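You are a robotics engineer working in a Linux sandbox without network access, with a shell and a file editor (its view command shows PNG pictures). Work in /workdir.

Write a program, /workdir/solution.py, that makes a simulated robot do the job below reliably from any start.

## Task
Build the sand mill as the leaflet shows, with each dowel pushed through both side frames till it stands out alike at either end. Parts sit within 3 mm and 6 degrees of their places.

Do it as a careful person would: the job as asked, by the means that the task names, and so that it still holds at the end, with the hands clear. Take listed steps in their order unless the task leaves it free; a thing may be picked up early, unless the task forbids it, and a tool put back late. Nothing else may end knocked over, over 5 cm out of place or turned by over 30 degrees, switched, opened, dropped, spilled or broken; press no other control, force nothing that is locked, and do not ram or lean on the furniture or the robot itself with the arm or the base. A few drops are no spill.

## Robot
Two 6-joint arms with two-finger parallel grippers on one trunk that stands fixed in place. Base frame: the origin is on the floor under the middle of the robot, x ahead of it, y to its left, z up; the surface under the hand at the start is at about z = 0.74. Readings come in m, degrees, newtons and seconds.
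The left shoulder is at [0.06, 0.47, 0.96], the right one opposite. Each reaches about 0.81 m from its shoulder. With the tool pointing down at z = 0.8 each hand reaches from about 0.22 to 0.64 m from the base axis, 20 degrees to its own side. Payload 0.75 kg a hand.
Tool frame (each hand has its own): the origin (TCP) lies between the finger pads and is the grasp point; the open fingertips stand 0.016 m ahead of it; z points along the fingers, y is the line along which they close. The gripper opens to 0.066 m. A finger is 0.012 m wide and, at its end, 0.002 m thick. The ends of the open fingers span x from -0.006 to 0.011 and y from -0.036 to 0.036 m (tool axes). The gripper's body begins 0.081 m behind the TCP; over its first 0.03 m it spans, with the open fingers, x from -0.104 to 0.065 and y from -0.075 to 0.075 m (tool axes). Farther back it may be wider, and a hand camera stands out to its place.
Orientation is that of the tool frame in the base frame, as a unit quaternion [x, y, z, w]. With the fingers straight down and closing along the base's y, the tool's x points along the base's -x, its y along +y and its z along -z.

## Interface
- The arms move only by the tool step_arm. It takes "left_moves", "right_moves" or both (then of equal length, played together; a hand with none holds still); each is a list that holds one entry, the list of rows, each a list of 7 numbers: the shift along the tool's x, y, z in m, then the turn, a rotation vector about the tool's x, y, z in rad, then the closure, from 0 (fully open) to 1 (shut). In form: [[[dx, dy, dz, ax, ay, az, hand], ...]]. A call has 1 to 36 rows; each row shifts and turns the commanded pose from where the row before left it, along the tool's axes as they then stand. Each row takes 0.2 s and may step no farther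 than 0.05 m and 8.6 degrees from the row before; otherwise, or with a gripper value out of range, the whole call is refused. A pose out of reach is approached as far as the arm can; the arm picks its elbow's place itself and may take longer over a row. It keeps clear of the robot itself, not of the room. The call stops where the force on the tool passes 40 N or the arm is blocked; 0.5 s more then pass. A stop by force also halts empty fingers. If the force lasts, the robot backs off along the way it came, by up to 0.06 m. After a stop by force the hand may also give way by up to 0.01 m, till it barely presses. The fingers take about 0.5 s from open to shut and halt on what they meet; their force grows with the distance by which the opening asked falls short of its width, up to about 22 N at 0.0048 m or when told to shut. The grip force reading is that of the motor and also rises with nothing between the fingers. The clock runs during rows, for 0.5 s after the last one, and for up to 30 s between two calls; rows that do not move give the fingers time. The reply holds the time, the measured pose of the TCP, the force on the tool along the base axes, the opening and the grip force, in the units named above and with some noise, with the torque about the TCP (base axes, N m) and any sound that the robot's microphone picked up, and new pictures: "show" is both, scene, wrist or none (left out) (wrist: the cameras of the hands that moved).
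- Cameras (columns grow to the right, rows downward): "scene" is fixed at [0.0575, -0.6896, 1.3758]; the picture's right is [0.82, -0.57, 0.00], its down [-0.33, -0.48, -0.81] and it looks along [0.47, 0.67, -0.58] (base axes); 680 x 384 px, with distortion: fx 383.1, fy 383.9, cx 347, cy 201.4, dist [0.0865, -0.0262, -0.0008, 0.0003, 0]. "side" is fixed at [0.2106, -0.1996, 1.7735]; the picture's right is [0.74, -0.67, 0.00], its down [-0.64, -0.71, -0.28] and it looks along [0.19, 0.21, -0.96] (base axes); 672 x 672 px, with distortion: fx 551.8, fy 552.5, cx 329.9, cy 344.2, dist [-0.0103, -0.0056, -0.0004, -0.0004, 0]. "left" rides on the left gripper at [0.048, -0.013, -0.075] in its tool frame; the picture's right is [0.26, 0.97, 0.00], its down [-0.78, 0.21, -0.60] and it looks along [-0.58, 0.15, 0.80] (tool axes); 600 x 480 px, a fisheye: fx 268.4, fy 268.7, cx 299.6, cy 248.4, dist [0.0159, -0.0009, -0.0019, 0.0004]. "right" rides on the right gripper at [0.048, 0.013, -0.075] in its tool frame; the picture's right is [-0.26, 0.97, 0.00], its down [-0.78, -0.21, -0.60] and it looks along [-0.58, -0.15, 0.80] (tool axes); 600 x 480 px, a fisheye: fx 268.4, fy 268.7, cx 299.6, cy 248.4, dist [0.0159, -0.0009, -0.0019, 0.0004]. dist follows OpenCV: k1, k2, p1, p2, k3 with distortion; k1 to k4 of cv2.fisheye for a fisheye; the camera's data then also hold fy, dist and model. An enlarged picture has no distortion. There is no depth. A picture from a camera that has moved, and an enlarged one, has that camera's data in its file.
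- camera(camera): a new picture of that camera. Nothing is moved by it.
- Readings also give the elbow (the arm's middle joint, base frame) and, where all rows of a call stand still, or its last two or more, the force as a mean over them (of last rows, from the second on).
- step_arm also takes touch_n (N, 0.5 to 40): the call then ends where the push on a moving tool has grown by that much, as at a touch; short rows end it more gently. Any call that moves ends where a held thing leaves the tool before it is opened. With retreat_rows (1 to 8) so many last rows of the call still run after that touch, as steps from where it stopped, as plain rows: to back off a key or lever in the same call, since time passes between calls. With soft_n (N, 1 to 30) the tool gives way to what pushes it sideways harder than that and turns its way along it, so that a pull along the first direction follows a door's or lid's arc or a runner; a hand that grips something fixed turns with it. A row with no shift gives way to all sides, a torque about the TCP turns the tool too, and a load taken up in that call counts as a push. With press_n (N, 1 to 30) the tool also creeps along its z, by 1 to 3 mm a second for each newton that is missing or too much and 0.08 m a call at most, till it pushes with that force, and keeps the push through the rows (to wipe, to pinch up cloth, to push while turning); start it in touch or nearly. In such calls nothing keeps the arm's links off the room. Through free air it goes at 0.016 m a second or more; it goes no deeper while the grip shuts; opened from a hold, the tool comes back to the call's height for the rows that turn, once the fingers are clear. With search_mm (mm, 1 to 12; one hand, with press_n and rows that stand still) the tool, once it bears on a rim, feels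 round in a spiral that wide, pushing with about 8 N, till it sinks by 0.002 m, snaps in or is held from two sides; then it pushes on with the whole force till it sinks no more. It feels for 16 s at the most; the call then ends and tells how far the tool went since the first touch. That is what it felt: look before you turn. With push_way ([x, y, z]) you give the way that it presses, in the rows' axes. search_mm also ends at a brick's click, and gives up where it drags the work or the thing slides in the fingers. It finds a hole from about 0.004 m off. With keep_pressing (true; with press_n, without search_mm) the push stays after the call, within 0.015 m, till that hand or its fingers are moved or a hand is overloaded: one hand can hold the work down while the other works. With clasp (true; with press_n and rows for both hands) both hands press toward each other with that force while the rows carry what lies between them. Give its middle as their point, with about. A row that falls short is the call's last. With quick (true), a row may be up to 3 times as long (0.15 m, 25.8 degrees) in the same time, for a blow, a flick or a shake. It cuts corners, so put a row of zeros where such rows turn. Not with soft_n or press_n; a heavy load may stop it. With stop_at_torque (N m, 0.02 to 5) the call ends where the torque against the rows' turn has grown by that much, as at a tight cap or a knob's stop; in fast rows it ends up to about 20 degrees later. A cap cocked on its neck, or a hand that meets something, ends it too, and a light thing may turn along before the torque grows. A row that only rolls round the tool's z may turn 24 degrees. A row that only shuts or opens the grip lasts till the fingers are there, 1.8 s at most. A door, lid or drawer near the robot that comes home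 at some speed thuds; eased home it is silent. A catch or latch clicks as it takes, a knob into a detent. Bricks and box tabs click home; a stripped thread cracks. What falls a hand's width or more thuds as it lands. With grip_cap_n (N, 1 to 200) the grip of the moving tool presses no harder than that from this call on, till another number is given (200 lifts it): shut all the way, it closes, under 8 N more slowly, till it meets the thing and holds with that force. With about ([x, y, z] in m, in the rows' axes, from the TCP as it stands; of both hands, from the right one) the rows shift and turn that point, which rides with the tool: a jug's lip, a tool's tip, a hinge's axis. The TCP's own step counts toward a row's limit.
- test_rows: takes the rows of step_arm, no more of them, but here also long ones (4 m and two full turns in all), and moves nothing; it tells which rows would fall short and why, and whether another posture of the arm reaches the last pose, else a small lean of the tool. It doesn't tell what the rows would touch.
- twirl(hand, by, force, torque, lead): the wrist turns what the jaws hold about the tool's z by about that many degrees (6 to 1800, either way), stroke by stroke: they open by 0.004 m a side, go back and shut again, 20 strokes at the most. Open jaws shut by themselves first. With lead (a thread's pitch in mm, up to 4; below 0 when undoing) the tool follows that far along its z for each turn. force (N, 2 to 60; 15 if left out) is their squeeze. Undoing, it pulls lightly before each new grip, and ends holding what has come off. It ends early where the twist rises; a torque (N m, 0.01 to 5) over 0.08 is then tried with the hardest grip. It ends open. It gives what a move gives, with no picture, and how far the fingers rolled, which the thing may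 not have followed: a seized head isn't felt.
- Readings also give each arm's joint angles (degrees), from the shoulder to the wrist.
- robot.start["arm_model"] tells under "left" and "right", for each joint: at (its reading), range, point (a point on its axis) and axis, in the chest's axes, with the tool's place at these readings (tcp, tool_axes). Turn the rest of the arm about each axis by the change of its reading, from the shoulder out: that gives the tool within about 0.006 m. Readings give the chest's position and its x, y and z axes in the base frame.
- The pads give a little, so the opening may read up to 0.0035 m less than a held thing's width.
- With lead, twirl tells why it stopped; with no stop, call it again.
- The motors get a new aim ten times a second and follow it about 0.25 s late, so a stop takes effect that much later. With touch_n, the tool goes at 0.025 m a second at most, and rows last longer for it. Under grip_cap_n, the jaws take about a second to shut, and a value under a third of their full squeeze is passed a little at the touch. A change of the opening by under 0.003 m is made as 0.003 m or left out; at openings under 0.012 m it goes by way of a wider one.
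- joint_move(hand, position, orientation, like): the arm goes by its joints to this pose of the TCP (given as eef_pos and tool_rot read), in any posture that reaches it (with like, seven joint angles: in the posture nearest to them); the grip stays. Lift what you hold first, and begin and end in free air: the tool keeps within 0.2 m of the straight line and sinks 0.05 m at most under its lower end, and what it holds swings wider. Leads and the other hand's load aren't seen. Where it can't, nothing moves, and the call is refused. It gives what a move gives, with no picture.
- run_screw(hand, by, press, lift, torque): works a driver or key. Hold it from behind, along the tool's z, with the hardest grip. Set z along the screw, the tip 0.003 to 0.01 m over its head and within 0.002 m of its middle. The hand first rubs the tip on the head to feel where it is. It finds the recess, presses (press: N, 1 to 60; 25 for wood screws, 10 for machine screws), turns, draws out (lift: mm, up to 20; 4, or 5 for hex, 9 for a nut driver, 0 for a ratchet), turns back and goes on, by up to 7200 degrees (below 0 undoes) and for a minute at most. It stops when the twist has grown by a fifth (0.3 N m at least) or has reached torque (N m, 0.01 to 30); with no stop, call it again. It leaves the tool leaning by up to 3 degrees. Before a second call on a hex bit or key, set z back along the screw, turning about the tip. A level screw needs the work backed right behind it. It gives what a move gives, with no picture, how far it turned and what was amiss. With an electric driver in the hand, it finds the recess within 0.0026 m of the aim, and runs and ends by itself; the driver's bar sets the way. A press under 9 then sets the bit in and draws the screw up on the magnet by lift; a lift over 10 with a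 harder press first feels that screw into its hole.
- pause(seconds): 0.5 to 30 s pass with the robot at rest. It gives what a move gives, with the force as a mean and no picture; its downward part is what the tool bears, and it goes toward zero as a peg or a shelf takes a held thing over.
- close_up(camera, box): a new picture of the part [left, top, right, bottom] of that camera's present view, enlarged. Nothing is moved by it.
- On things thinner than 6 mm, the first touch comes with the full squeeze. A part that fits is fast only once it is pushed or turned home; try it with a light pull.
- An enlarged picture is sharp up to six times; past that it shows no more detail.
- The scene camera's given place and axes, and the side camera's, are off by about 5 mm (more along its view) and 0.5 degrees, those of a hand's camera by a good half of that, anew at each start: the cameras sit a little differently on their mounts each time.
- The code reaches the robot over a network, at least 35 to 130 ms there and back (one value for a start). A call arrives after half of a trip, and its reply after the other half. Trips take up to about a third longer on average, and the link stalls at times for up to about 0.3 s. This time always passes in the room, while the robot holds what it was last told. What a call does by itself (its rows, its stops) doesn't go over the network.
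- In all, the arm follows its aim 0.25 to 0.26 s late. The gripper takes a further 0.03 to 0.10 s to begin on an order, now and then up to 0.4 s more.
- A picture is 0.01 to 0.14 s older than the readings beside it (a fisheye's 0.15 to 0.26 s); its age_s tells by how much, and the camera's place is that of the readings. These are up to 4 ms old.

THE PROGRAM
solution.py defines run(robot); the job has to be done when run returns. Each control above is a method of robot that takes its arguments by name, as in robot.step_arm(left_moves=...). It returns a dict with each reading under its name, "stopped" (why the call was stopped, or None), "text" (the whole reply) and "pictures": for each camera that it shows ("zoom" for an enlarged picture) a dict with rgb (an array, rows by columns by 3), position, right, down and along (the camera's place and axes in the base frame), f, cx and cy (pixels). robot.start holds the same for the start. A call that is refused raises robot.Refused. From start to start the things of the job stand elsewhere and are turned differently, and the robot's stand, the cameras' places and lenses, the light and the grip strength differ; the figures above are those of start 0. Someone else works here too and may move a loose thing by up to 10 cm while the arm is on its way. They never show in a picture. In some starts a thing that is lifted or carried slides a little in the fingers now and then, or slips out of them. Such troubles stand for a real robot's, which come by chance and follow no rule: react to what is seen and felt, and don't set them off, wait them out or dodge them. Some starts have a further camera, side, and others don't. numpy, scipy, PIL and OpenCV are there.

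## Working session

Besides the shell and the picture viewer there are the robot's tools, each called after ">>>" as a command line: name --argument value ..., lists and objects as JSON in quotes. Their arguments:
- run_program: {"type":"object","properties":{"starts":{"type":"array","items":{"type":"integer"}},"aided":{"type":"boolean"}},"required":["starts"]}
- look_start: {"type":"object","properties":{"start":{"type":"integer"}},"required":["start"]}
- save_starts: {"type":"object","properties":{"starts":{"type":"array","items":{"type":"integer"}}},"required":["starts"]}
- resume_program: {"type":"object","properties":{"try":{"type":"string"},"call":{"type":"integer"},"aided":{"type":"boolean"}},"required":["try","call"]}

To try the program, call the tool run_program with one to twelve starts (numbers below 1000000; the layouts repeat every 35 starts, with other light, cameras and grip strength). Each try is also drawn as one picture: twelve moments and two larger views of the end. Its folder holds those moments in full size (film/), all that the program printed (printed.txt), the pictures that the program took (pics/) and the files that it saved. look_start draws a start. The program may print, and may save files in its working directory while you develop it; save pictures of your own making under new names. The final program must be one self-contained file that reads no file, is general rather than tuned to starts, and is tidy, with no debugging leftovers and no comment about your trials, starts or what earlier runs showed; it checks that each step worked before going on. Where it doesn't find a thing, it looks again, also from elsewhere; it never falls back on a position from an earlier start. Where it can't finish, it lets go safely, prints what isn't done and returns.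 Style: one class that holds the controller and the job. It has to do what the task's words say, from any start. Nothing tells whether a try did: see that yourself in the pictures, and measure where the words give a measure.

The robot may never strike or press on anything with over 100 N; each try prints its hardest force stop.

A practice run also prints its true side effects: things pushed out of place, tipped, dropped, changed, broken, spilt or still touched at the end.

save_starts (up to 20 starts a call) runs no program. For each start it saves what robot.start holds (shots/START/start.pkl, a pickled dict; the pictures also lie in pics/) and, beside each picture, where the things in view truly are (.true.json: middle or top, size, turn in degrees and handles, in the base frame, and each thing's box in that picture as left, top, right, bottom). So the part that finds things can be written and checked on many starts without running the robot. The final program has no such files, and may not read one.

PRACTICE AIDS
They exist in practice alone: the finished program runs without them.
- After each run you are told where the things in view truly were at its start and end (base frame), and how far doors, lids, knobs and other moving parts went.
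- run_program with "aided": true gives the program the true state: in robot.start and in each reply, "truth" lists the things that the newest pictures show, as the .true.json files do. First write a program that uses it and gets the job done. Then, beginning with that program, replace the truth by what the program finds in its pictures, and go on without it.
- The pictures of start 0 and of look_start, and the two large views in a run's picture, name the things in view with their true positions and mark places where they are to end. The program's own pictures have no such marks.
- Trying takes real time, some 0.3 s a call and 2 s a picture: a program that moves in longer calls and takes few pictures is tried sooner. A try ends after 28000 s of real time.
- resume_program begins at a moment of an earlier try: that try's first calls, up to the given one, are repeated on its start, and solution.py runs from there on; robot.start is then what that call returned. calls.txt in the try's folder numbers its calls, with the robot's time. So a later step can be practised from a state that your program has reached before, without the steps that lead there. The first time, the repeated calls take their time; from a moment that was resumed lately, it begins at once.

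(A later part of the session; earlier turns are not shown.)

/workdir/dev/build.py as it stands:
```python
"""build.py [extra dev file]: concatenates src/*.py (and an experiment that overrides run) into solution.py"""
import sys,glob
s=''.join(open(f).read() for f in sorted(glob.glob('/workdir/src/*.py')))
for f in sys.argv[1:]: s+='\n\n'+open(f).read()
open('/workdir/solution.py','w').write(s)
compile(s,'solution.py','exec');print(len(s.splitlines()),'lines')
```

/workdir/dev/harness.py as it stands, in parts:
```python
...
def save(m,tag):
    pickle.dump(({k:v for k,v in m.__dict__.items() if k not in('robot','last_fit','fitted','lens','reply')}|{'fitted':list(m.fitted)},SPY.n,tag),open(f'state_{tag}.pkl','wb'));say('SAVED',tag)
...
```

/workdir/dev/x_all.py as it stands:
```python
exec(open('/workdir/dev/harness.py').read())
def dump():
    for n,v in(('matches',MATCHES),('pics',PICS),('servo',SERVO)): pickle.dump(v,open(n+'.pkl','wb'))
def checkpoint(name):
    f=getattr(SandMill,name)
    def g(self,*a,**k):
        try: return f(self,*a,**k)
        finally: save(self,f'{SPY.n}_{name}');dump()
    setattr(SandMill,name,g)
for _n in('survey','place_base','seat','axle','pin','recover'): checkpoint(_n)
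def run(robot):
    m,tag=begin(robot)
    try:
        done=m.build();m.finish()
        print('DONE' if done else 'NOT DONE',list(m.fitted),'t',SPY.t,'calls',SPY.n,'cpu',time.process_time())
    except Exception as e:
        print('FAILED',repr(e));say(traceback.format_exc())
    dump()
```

```bash
cd /workdir && cp solution.py tmp/final_v1.py; cat > tmp/ends/072.txt <<'E'
1008: mill base middle [0.386, 0.118, 0.749], turned 150.0 degrees; catch tray middle [0.385, 0.118, 0.759], turned 150.0 degrees; side frame middle [0.373, 0.097, 0.836], turned -30.0 degrees; side frame middle [0.399, 0.14, 0.836], turned -30.0 degrees; paddle wheel middle [0.408, 0.108, 0.811], turned -30.0 degrees; paddle wheel middle [0.365, 0.133, 0.851], turned 150.0 degrees; dowel middle [0.407, 0.106, 0.812], turned 150.0 degrees; dowel middle [0.363, 0.131, 0.852], turned 150.0 degrees; dowel middle [0.45, 0.081, 0.909], turned 150.0 degrees; dowel middle [0.323, 0.156, 0.909], turned 150.0 degrees; top deck middle [0.386, 0.118, 0.901], turned -30.0 degrees; sand hopper middle [0.375, 0.125, 0.912], turned -51.0 degrees; sand sieve middle [0.374, 0.125, 0.937], turned -130.0 degrees
1009: mill base middle [0.374, 0.109, 0.749], turned 0.0 degrees; catch tray middle [0.374, 0.109, 0.759], turned 180.0 degrees; side frame middle [0.374, 0.084, 0.836], turned -180.0 degrees; side frame middle [0.374, 0.134, 0.836], turned -180.0 degrees; paddle wheel middle [0.35, 0.11, 0.811], turned 180.0 degrees; paddle wheel middle [0.4, 0.111, 0.851], turned 180.0 degrees; dowel middle [0.35, 0.109, 0.812], turned 180.0 degrees; dowel middle [0.4, 0.11, 0.852], turned -180.0 degrees; dowel middle [0.3, 0.109, 0.909], turned -180.0 degrees; dowel middle [0.448, 0.109, 0.909], turned 180.0 degrees; top deck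 middle [0.373, 0.109, 0.901], turned -180.0 degrees; sand hopper middle [0.387, 0.109, 0.912], turned -52.0 degrees; sand sieve middle [0.388, 0.11, 0.937], turned -54.0 degrees
1010: mill base middle [0.365, 0.089, 0.749], turned 1.0 degrees; catch tray middle [0.365, 0.089, 0.759], turned -179.0 degrees; side frame middle [0.365, 0.064, 0.836], turned 1.0 degrees; side frame middle [0.365, 0.114, 0.836], turned 1.0 degrees; paddle wheel middle [0.389, 0.09, 0.811], turned -179.0 degrees; paddle wheel middle [0.339, 0.09, 0.851], turned 1.0 degrees; dowel middle [0.389, 0.089, 0.812], turned -179.0 degrees; dowel middle [0.339, 0.088, 0.852], turned -179.0 degrees; dowel middle [0.439, 0.089, 0.909], turned -179.0 degrees; dowel middle [0.291, 0.088, 0.909], turned -179.0 degrees; top deck middle [0.365, 0.089, 0.901], turned 1.0 degrees; sand hopper middle [0.351, 0.089, 0.912], turned 69.0 degrees; sand sieve middle [0.35, 0.088, 0.937], turned 36.0 degrees
1011: mill base middle [0.43, 0.138, 0.749], turned 179.0 degrees; catch tray middle [0.43, 0.139, 0.759], turned -1.0 degrees; side frame middle [0.43, 0.113, 0.836], turned -1.0 degrees; side frame middle [0.43, 0.163, 0.836], turned -1.0 degrees; paddle wheel middle [0.454, 0.139, 0.811], turned 179.0 degrees; paddle wheel middle [0.404, 0.14, 0.851], turned 179.0 degrees; dowel middle [0.454, 0.139, 0.812], turned 179.0 degrees; dowel middle [0.404, 0.139, 0.852], turned 179.0 degrees; dowel middle [0.504, 0.135, 0.909], turned 179.0 degrees; dowel middle [0.356, 0.14, 0.909], turned 179.0 degrees; top deck middle [0.43, 0.138, 0.901], turned -1.0 degrees; sand hopper middle [0.416, 0.138, 0.912], turned 34.0 degrees; sand sieve middle [0.416, 0.139, 0.937], turned 178.0 degrees
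1012: mill base middle [0.41, -0.065, 0.749], turned -18.0 degrees; catch tray middle [0.41, -0.065, 0.759], turned -18.0 degrees; side frame middle [0.403, -0.089, 0.836], turned -18.0 degrees; side frame middle [0.418, -0.041, 0.836], turned -18.0 degrees; paddle wheel middle [0.433, -0.072, 0.811], turned 162.0 degrees; paddle wheel middle [0.385, -0.059, 0.851], turned -17.0 degrees; dowel middle [0.433, -0.072, 0.812], turned -18.0 degrees; dowel middle [0.385, -0.058, 0.852], turned -17.0 degrees; dowel middle [0.481, -0.086, 0.909], turned 162.0 degrees; dowel middle [0.34, -0.043, 0.909], turned -18.0 degrees; top deck middle [0.41, -0.065, 0.901], turned -18.0 degrees; sand hopper middle [0.397, -0.061, 0.912], turned -62.0 degrees; sand sieve middle [0.398, -0.061, 0.937], turned 43.0 degrees
1013: mill base middle [0.398, 0.17, 0.749], turned 150.0 degrees; catch tray middle [0.399, 0.17, 0.759], turned -30.0 degrees; side frame middle [0.386, 0.149, 0.836], turned -30.0 degrees; side frame middle [0.41, 0.192, 0.836], turned -30.0 degrees; paddle wheel middle [0.42, 0.16, 0.811], turned -30.0 degrees; paddle wheel middle [0.375, 0.182, 0.851], turned -30.0 degrees; dowel middle [0.419, 0.159, 0.812], turned -30.0 degrees; dowel middle [0.375, 0.183, 0.852], turned 150.0 degrees; dowel middle [0.462, 0.133, 0.909], turned 150.0 degrees; dowel middle [0.334, 0.208, 0.909], turned -30.0 degrees; top deck middle [0.398, 0.171, 0.901], turned -30.0 degrees; sand hopper middle [0.386, 0.178, 0.912], turned 64.0 degrees; sand sieve middle [0.387, 0.178, 0.937], turned 161.0 degrees
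1014: mill base middle [0.419, 0.158, 0.749], turned -30.0 degrees; catch tray middle [0.419, 0.158, 0.759], turned -30.0 degrees; side frame middle [0.406, 0.137, 0.836], turned -30.0 degrees; side frame middle [0.431, 0.18, 0.836], turned -30.0 degrees; paddle wheel middle [0.44, 0.147, 0.811], turned -30.0 degrees; paddle wheel middle [0.397, 0.173, 0.851], turned -30.0 degrees; dowel middle [0.439, 0.146, 0.812], turned -30.0 degrees; dowel middle [0.396, 0.171, 0.852], turned 150.0 degrees; dowel middle [0.482, 0.12, 0.909], turned -30.0 degrees; dowel middle [0.355, 0.196, 0.909], turned 151.0 degrees; top deck middle [0.418, 0.158, 0.901], turned -30.0 degrees; sand hopper middle [0.407, 0.165, 0.912], turned -79.0 degrees; sand sieve middle [0.406, 0.166, 0.937], turned 98.0 degrees
1015: mill base middle [0.37, -0.046, 0.749], turned 0.0 degrees; catch tray middle [0.369, -0.046, 0.759], turned 180.0 degrees; side frame middle [0.369, -0.071, 0.836], turned 0.0 degrees; side frame middle [0.37, -0.021, 0.836], turned 0.0 degrees; paddle wheel middle [0.394, -0.047, 0.811], turned -180.0 degrees; paddle wheel middle [0.344, -0.047, 0.851], turned 180.0 degrees; dowel middle [0.394, -0.045, 0.812], turned 0.0 degrees; dowel middle [0.344, -0.046, 0.852], turned 180.0 degrees; dowel middle [0.443, -0.046, 0.909], turned 0.0 degrees; dowel middle [0.296, -0.046, 0.909], turned 0.0 degrees; top deck middle [0.37, -0.046, 0.901], turned 0.0 degrees; sand hopper middle [0.356, -0.046, 0.912], turned -7.0 degrees; sand sieve middle [0.356, -0.046, 0.937], turned -165.0 degrees
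E
python3 dev/ends.py tmp/ends/072.txt; ls runs/072_start1013/film | head -20; ls runs/072_start1013/pics | wc -l
```

```text
1008 12 same tray 1.1(-0.5) frame 0.8(+0.3) frame 0.6(+0.6) wheel 2.5(+2.3) wheel 2.7(+2.5) dowel 0.2(+0.1) dowel 0.5(-0.2) dowel 0.8(-0.0) dowel 1.7(+1.4) deck 0.0(+0.0) hoppe 1.1(+0.6) sieve 0.1(+0.1)
1009 12 same tray 0.5(+0.0) frame 0.0(+0.0) frame 0.0(+0.0) wheel 1.4(-1.0) wheel 2.2(-2.0) dowel 0.0(+0.0) dowel 1.0(-1.0) dowel 0.8(+0.0) dowel 0.8(-0.0) deck 1.0(+0.0) hoppe 1.0(-0.0) sieve 1.0(-1.0)
1010 12 same tray 0.5(+0.0) frame 0.4(+0.0) frame 0.4(-0.0) wheel 1.2(+0.6) wheel 1.8(+1.5) dowel 0.4(-0.4) dowel 0.5(-0.5) dowel 1.5(-1.3) dowel 0.9(+0.3) deck 0.0(+0.0) hoppe 0.2(+0.2) sieve 1.3(-0.7)
1011 12 same tray 1.1(+1.0) frame 0.4(+0.0) frame 0.4(-0.0) wheel 1.7(+1.4) wheel 1.8(+1.5) dowel 1.4(+1.4) dowel 0.5(+0.5) dowel 1.9(-1.7) dowel 1.1(+0.7) deck 0.0(+0.0) hoppe 0.2(-0.2) sieve 0.8(+0.8)
1012 12 same tray 0.5(+0.0) frame 0.8(+0.0) frame 0.4(+0.3) wheel 1.1(+0.4) wheel 2.3(-2.0) dowel 0.5(+0.4) dowel 1.1(-1.1) dowel 2.1(+2.0) dowel 1.2(-0.7) deck 0.0(+0.0) hoppe 0.5(-0.2) sieve 1.4(+0.1)
1013 12 same tray 1.1(+0.5) frame 0.8(+0.8) frame 0.6(+0.1) wheel 2.5(+2.3) wheel 1.5(-1.1) dowel 1.0(+1.0) dowel 0.5(-0.2) dowel 0.8(-0.0) dowel 1.3(+0.9) deck 1.0(+0.9) hoppe 1.0(+0.9) sieve 1.5(+1.4)
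1014 12 same tray 0.5(+0.0) frame 0.8(+0.3) frame 0.6(+0.1) wheel 1.4(+1.0) wheel 2.3(+2.0) dowel 0.8(-0.4) dowel 0.5(-0.2) dowel 1.7(-1.4) dowel 1.3(+0.9) deck 1.0(-0.5) hoppe 0.1(+0.1) sieve 1.3(+0.4)
1015 12 same tray 1.1(+0.0) frame 1.0(+0.0) frame 0.0(+0.0) wheel 1.4(-1.0) wheel 1.4(-1.0) dowel 1.0(+1.0) dowel 0.0(+0.0) dowel 1.3(+0.0) dowel 0.8(+0.0) deck 0.0(+0.0) hoppe 0.0(+0.0) sieve 0.0(+0.0)
00_0s.png
01_76s.png
02_132s.png
03_190s.png
04_296s.png
05_464s.png
06_714s.png
07_930s.png
08_1147s.png
09_1340s.png
10_1658s.png
11_1955s.png
1052
```

View /workdir/runs/072_start1013/film.png

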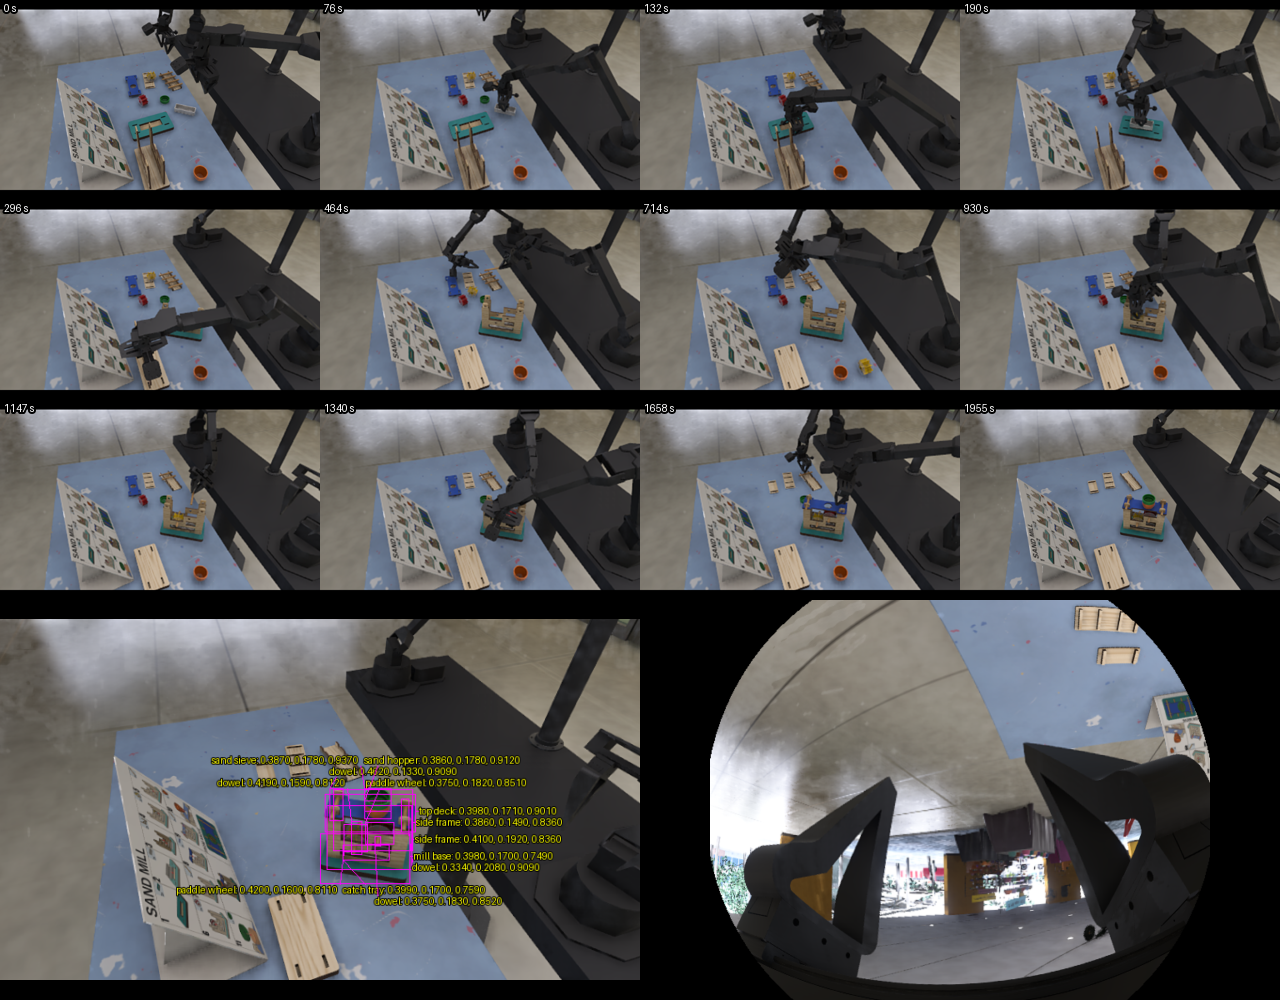

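```bash
cd /workdir; python3 - <<'E'
from PIL import Image
ims=[]
for r in ('072_start1013','072_start1015','072_start1009','072_start1012','072_start1008','072_start1014'):
    im=Image.open(f'runs/{r}/film.png').convert('RGB');import numpy as np
    a=np.array(im)[600:,:640].astype(int);m=(a[...,0]>200)&(a[...,2]>200)&(a[...,1]<80)
    ys,xs=np.nonzero(m)
    if not len(xs): print(r,'no marks');continue
    cx,cy=(xs.min()+xs.max())//2,(ys.min()+ys.max())//2+600
    ims.append(im.crop((cx-85,cy-85,cx+85,cy+85)).resize((510,510),Image.LANCZOS))
W=Image.new('RGB',(510*3,510*2))
for k,i in enumerate(ims): W.paste(i,(510*(k%3),510*(k//3)))
W.save('tmp/marks_072.png')
E
```

```text
(no output)
```

View /workdir/tmp/marks_072.png

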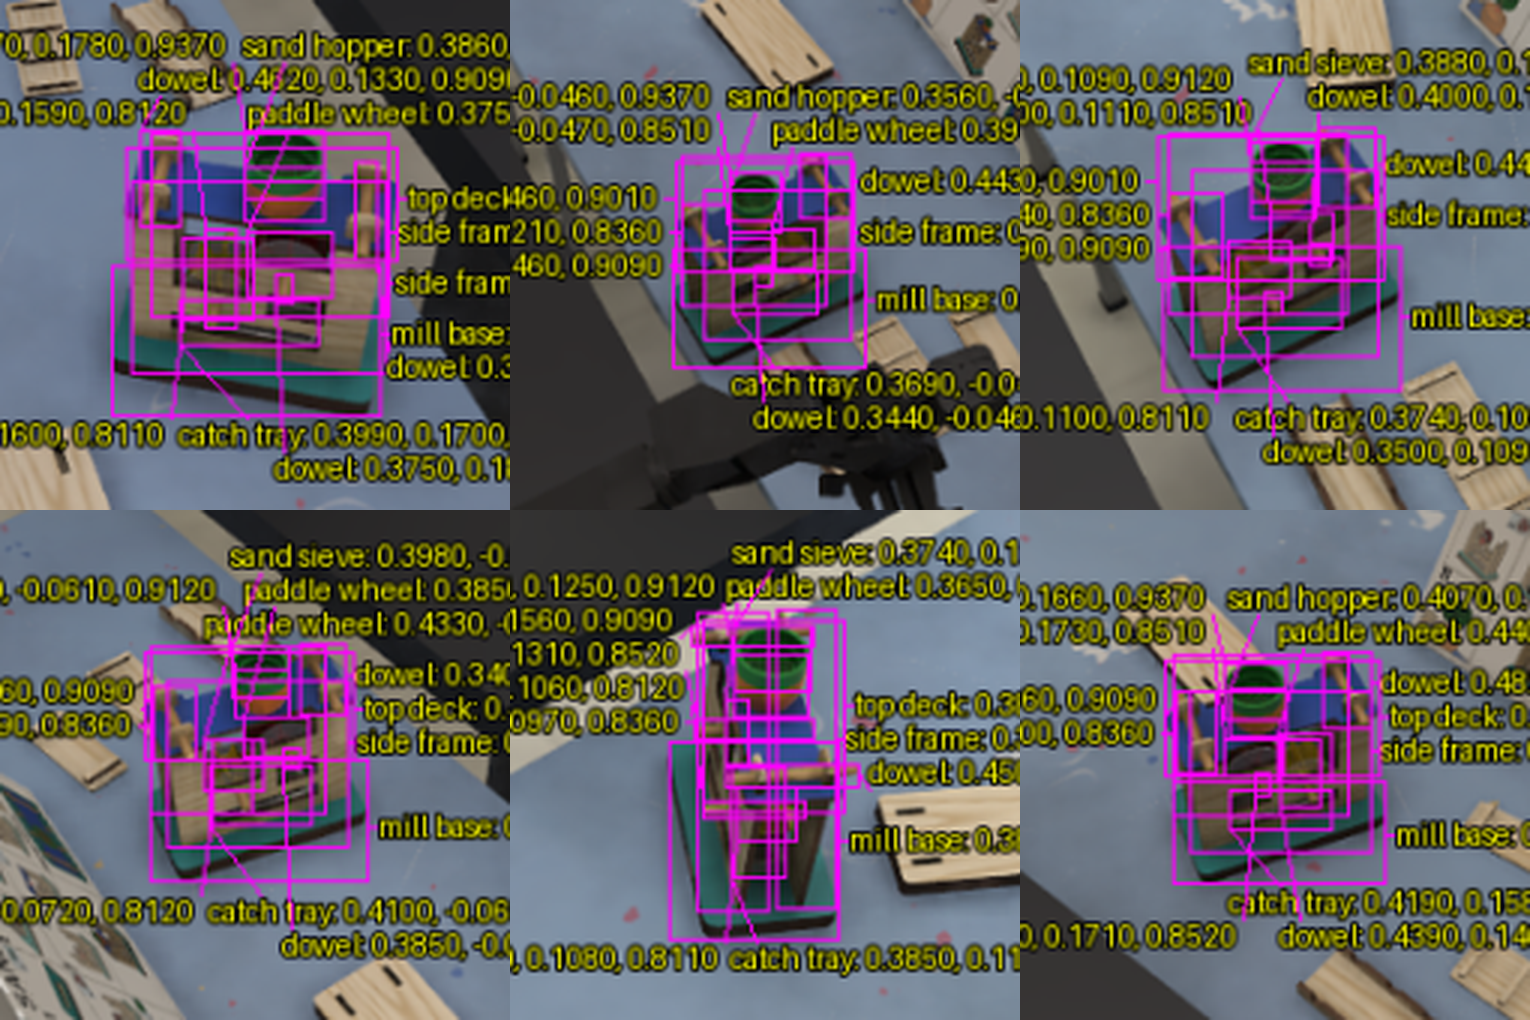

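```bash
cd /workdir && ls runs/072_start1015/pics | head -30 | tr '\n' ' '; ls tmp/*leaf* pics/*leaf* 2>/dev/null | head; python3 - <<'E'
from PIL import Image
import glob
fs=sorted(glob.glob('/workdir/runs/072_start1015/pics/*.png'))
print(len(fs))
W=Image.new('RGB',(400*4,320*3))
for k,f in enumerate(fs[8:44:3]): W.paste(Image.open(f).convert('RGB').resize((400,320)),(400*(k%4),320*(k//4)));print(f.split('/')[-1],end=' ')
W.save('/workdir/tmp/base_look.png')
E
```

```text
000_left.json 000_left.png 000_right.json 000_right.png 000_scene.json 000_scene.png 000_side.json 000_side.png 006_left.json 006_left.png 009_left.json 009_left.png 011_left.json 011_left.png 014_left.json 014_left.png 018_right.json 018_right.png 020_right.json 020_right.png 023_right.json 023_right.png 025_right.json 025_right.png 029_left.json 029_left.png 030_zoom.json 030_zoom.png 034_left.json 034_left.png tmp/leaf.pkl
tmp/leaflet.png
419
018_right.png 025_right.png 034_left.png 050_left.png 059_right.png 072_left.png 086_left.png 096_left.png 1004_right.png 1009_zoom.png 1012_left.png 1015_right.png 
```

View /workdir/tmp/base_look.png

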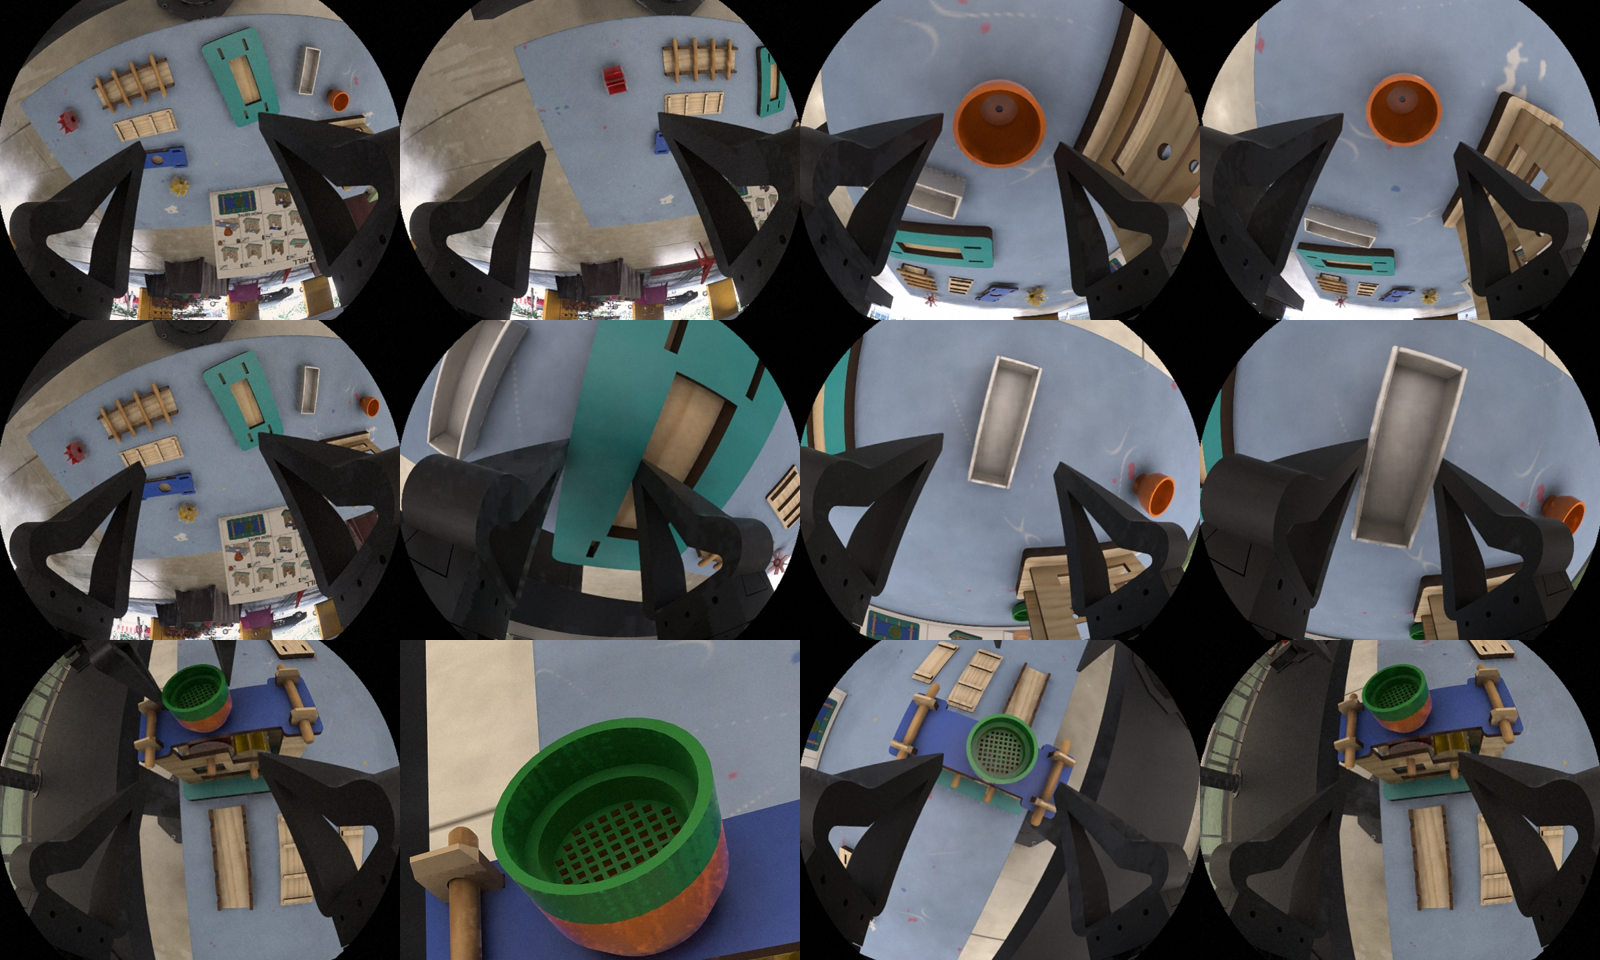

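View /workdir/tmp/leaflet.png

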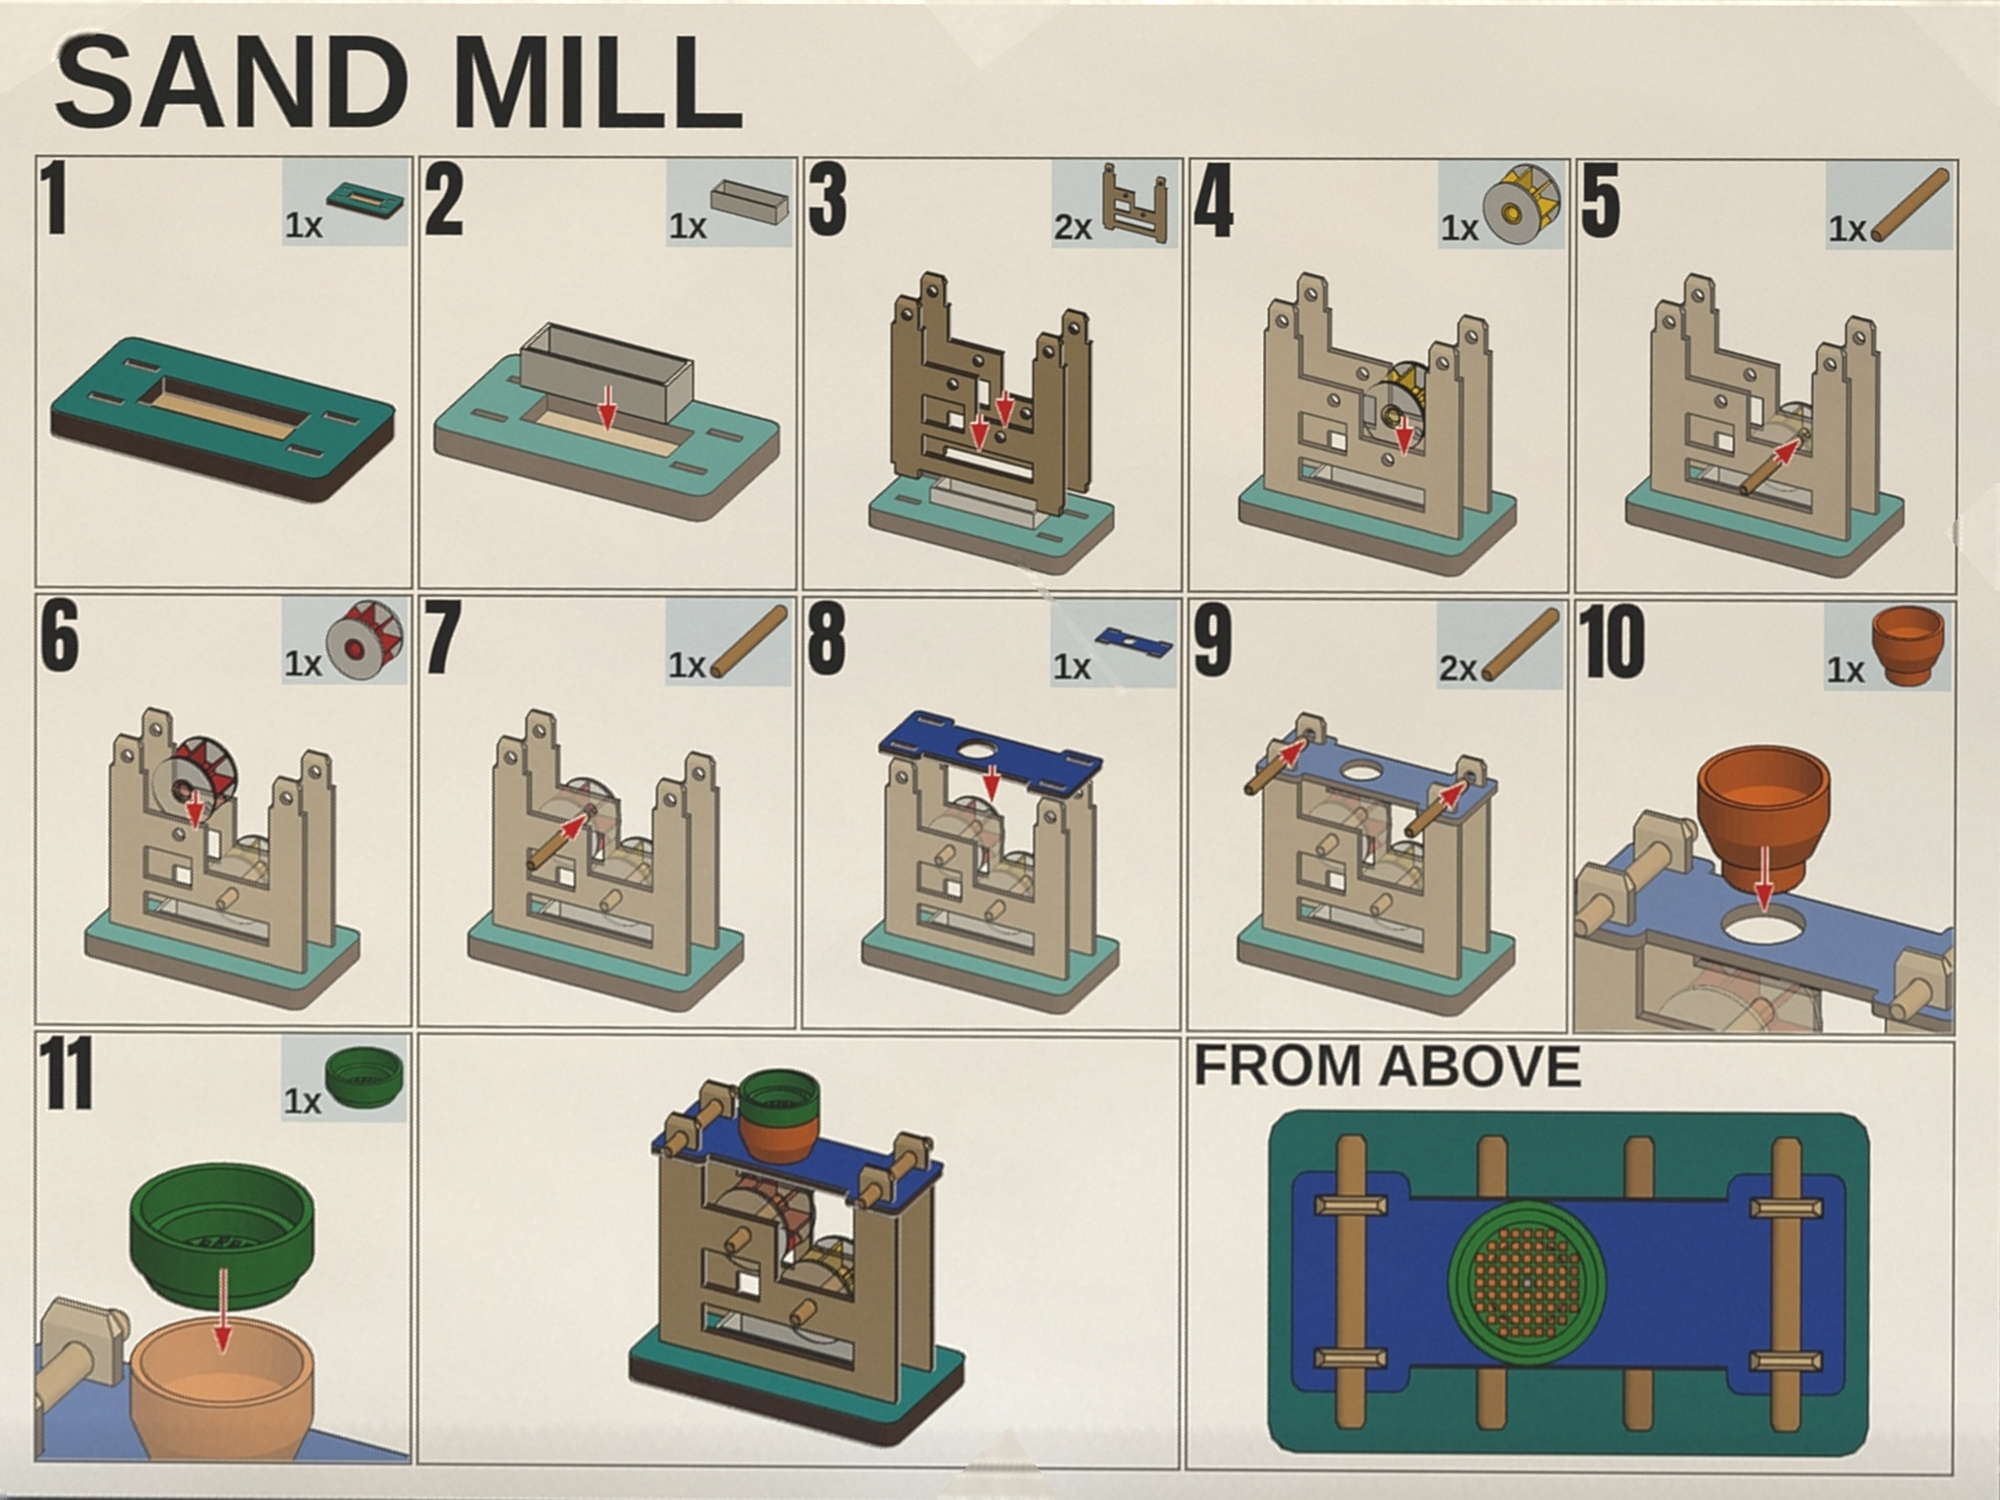

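```bash
cd /workdir && python3 dev/build.py dev/x_all.py
```

```text
2901 lines
```

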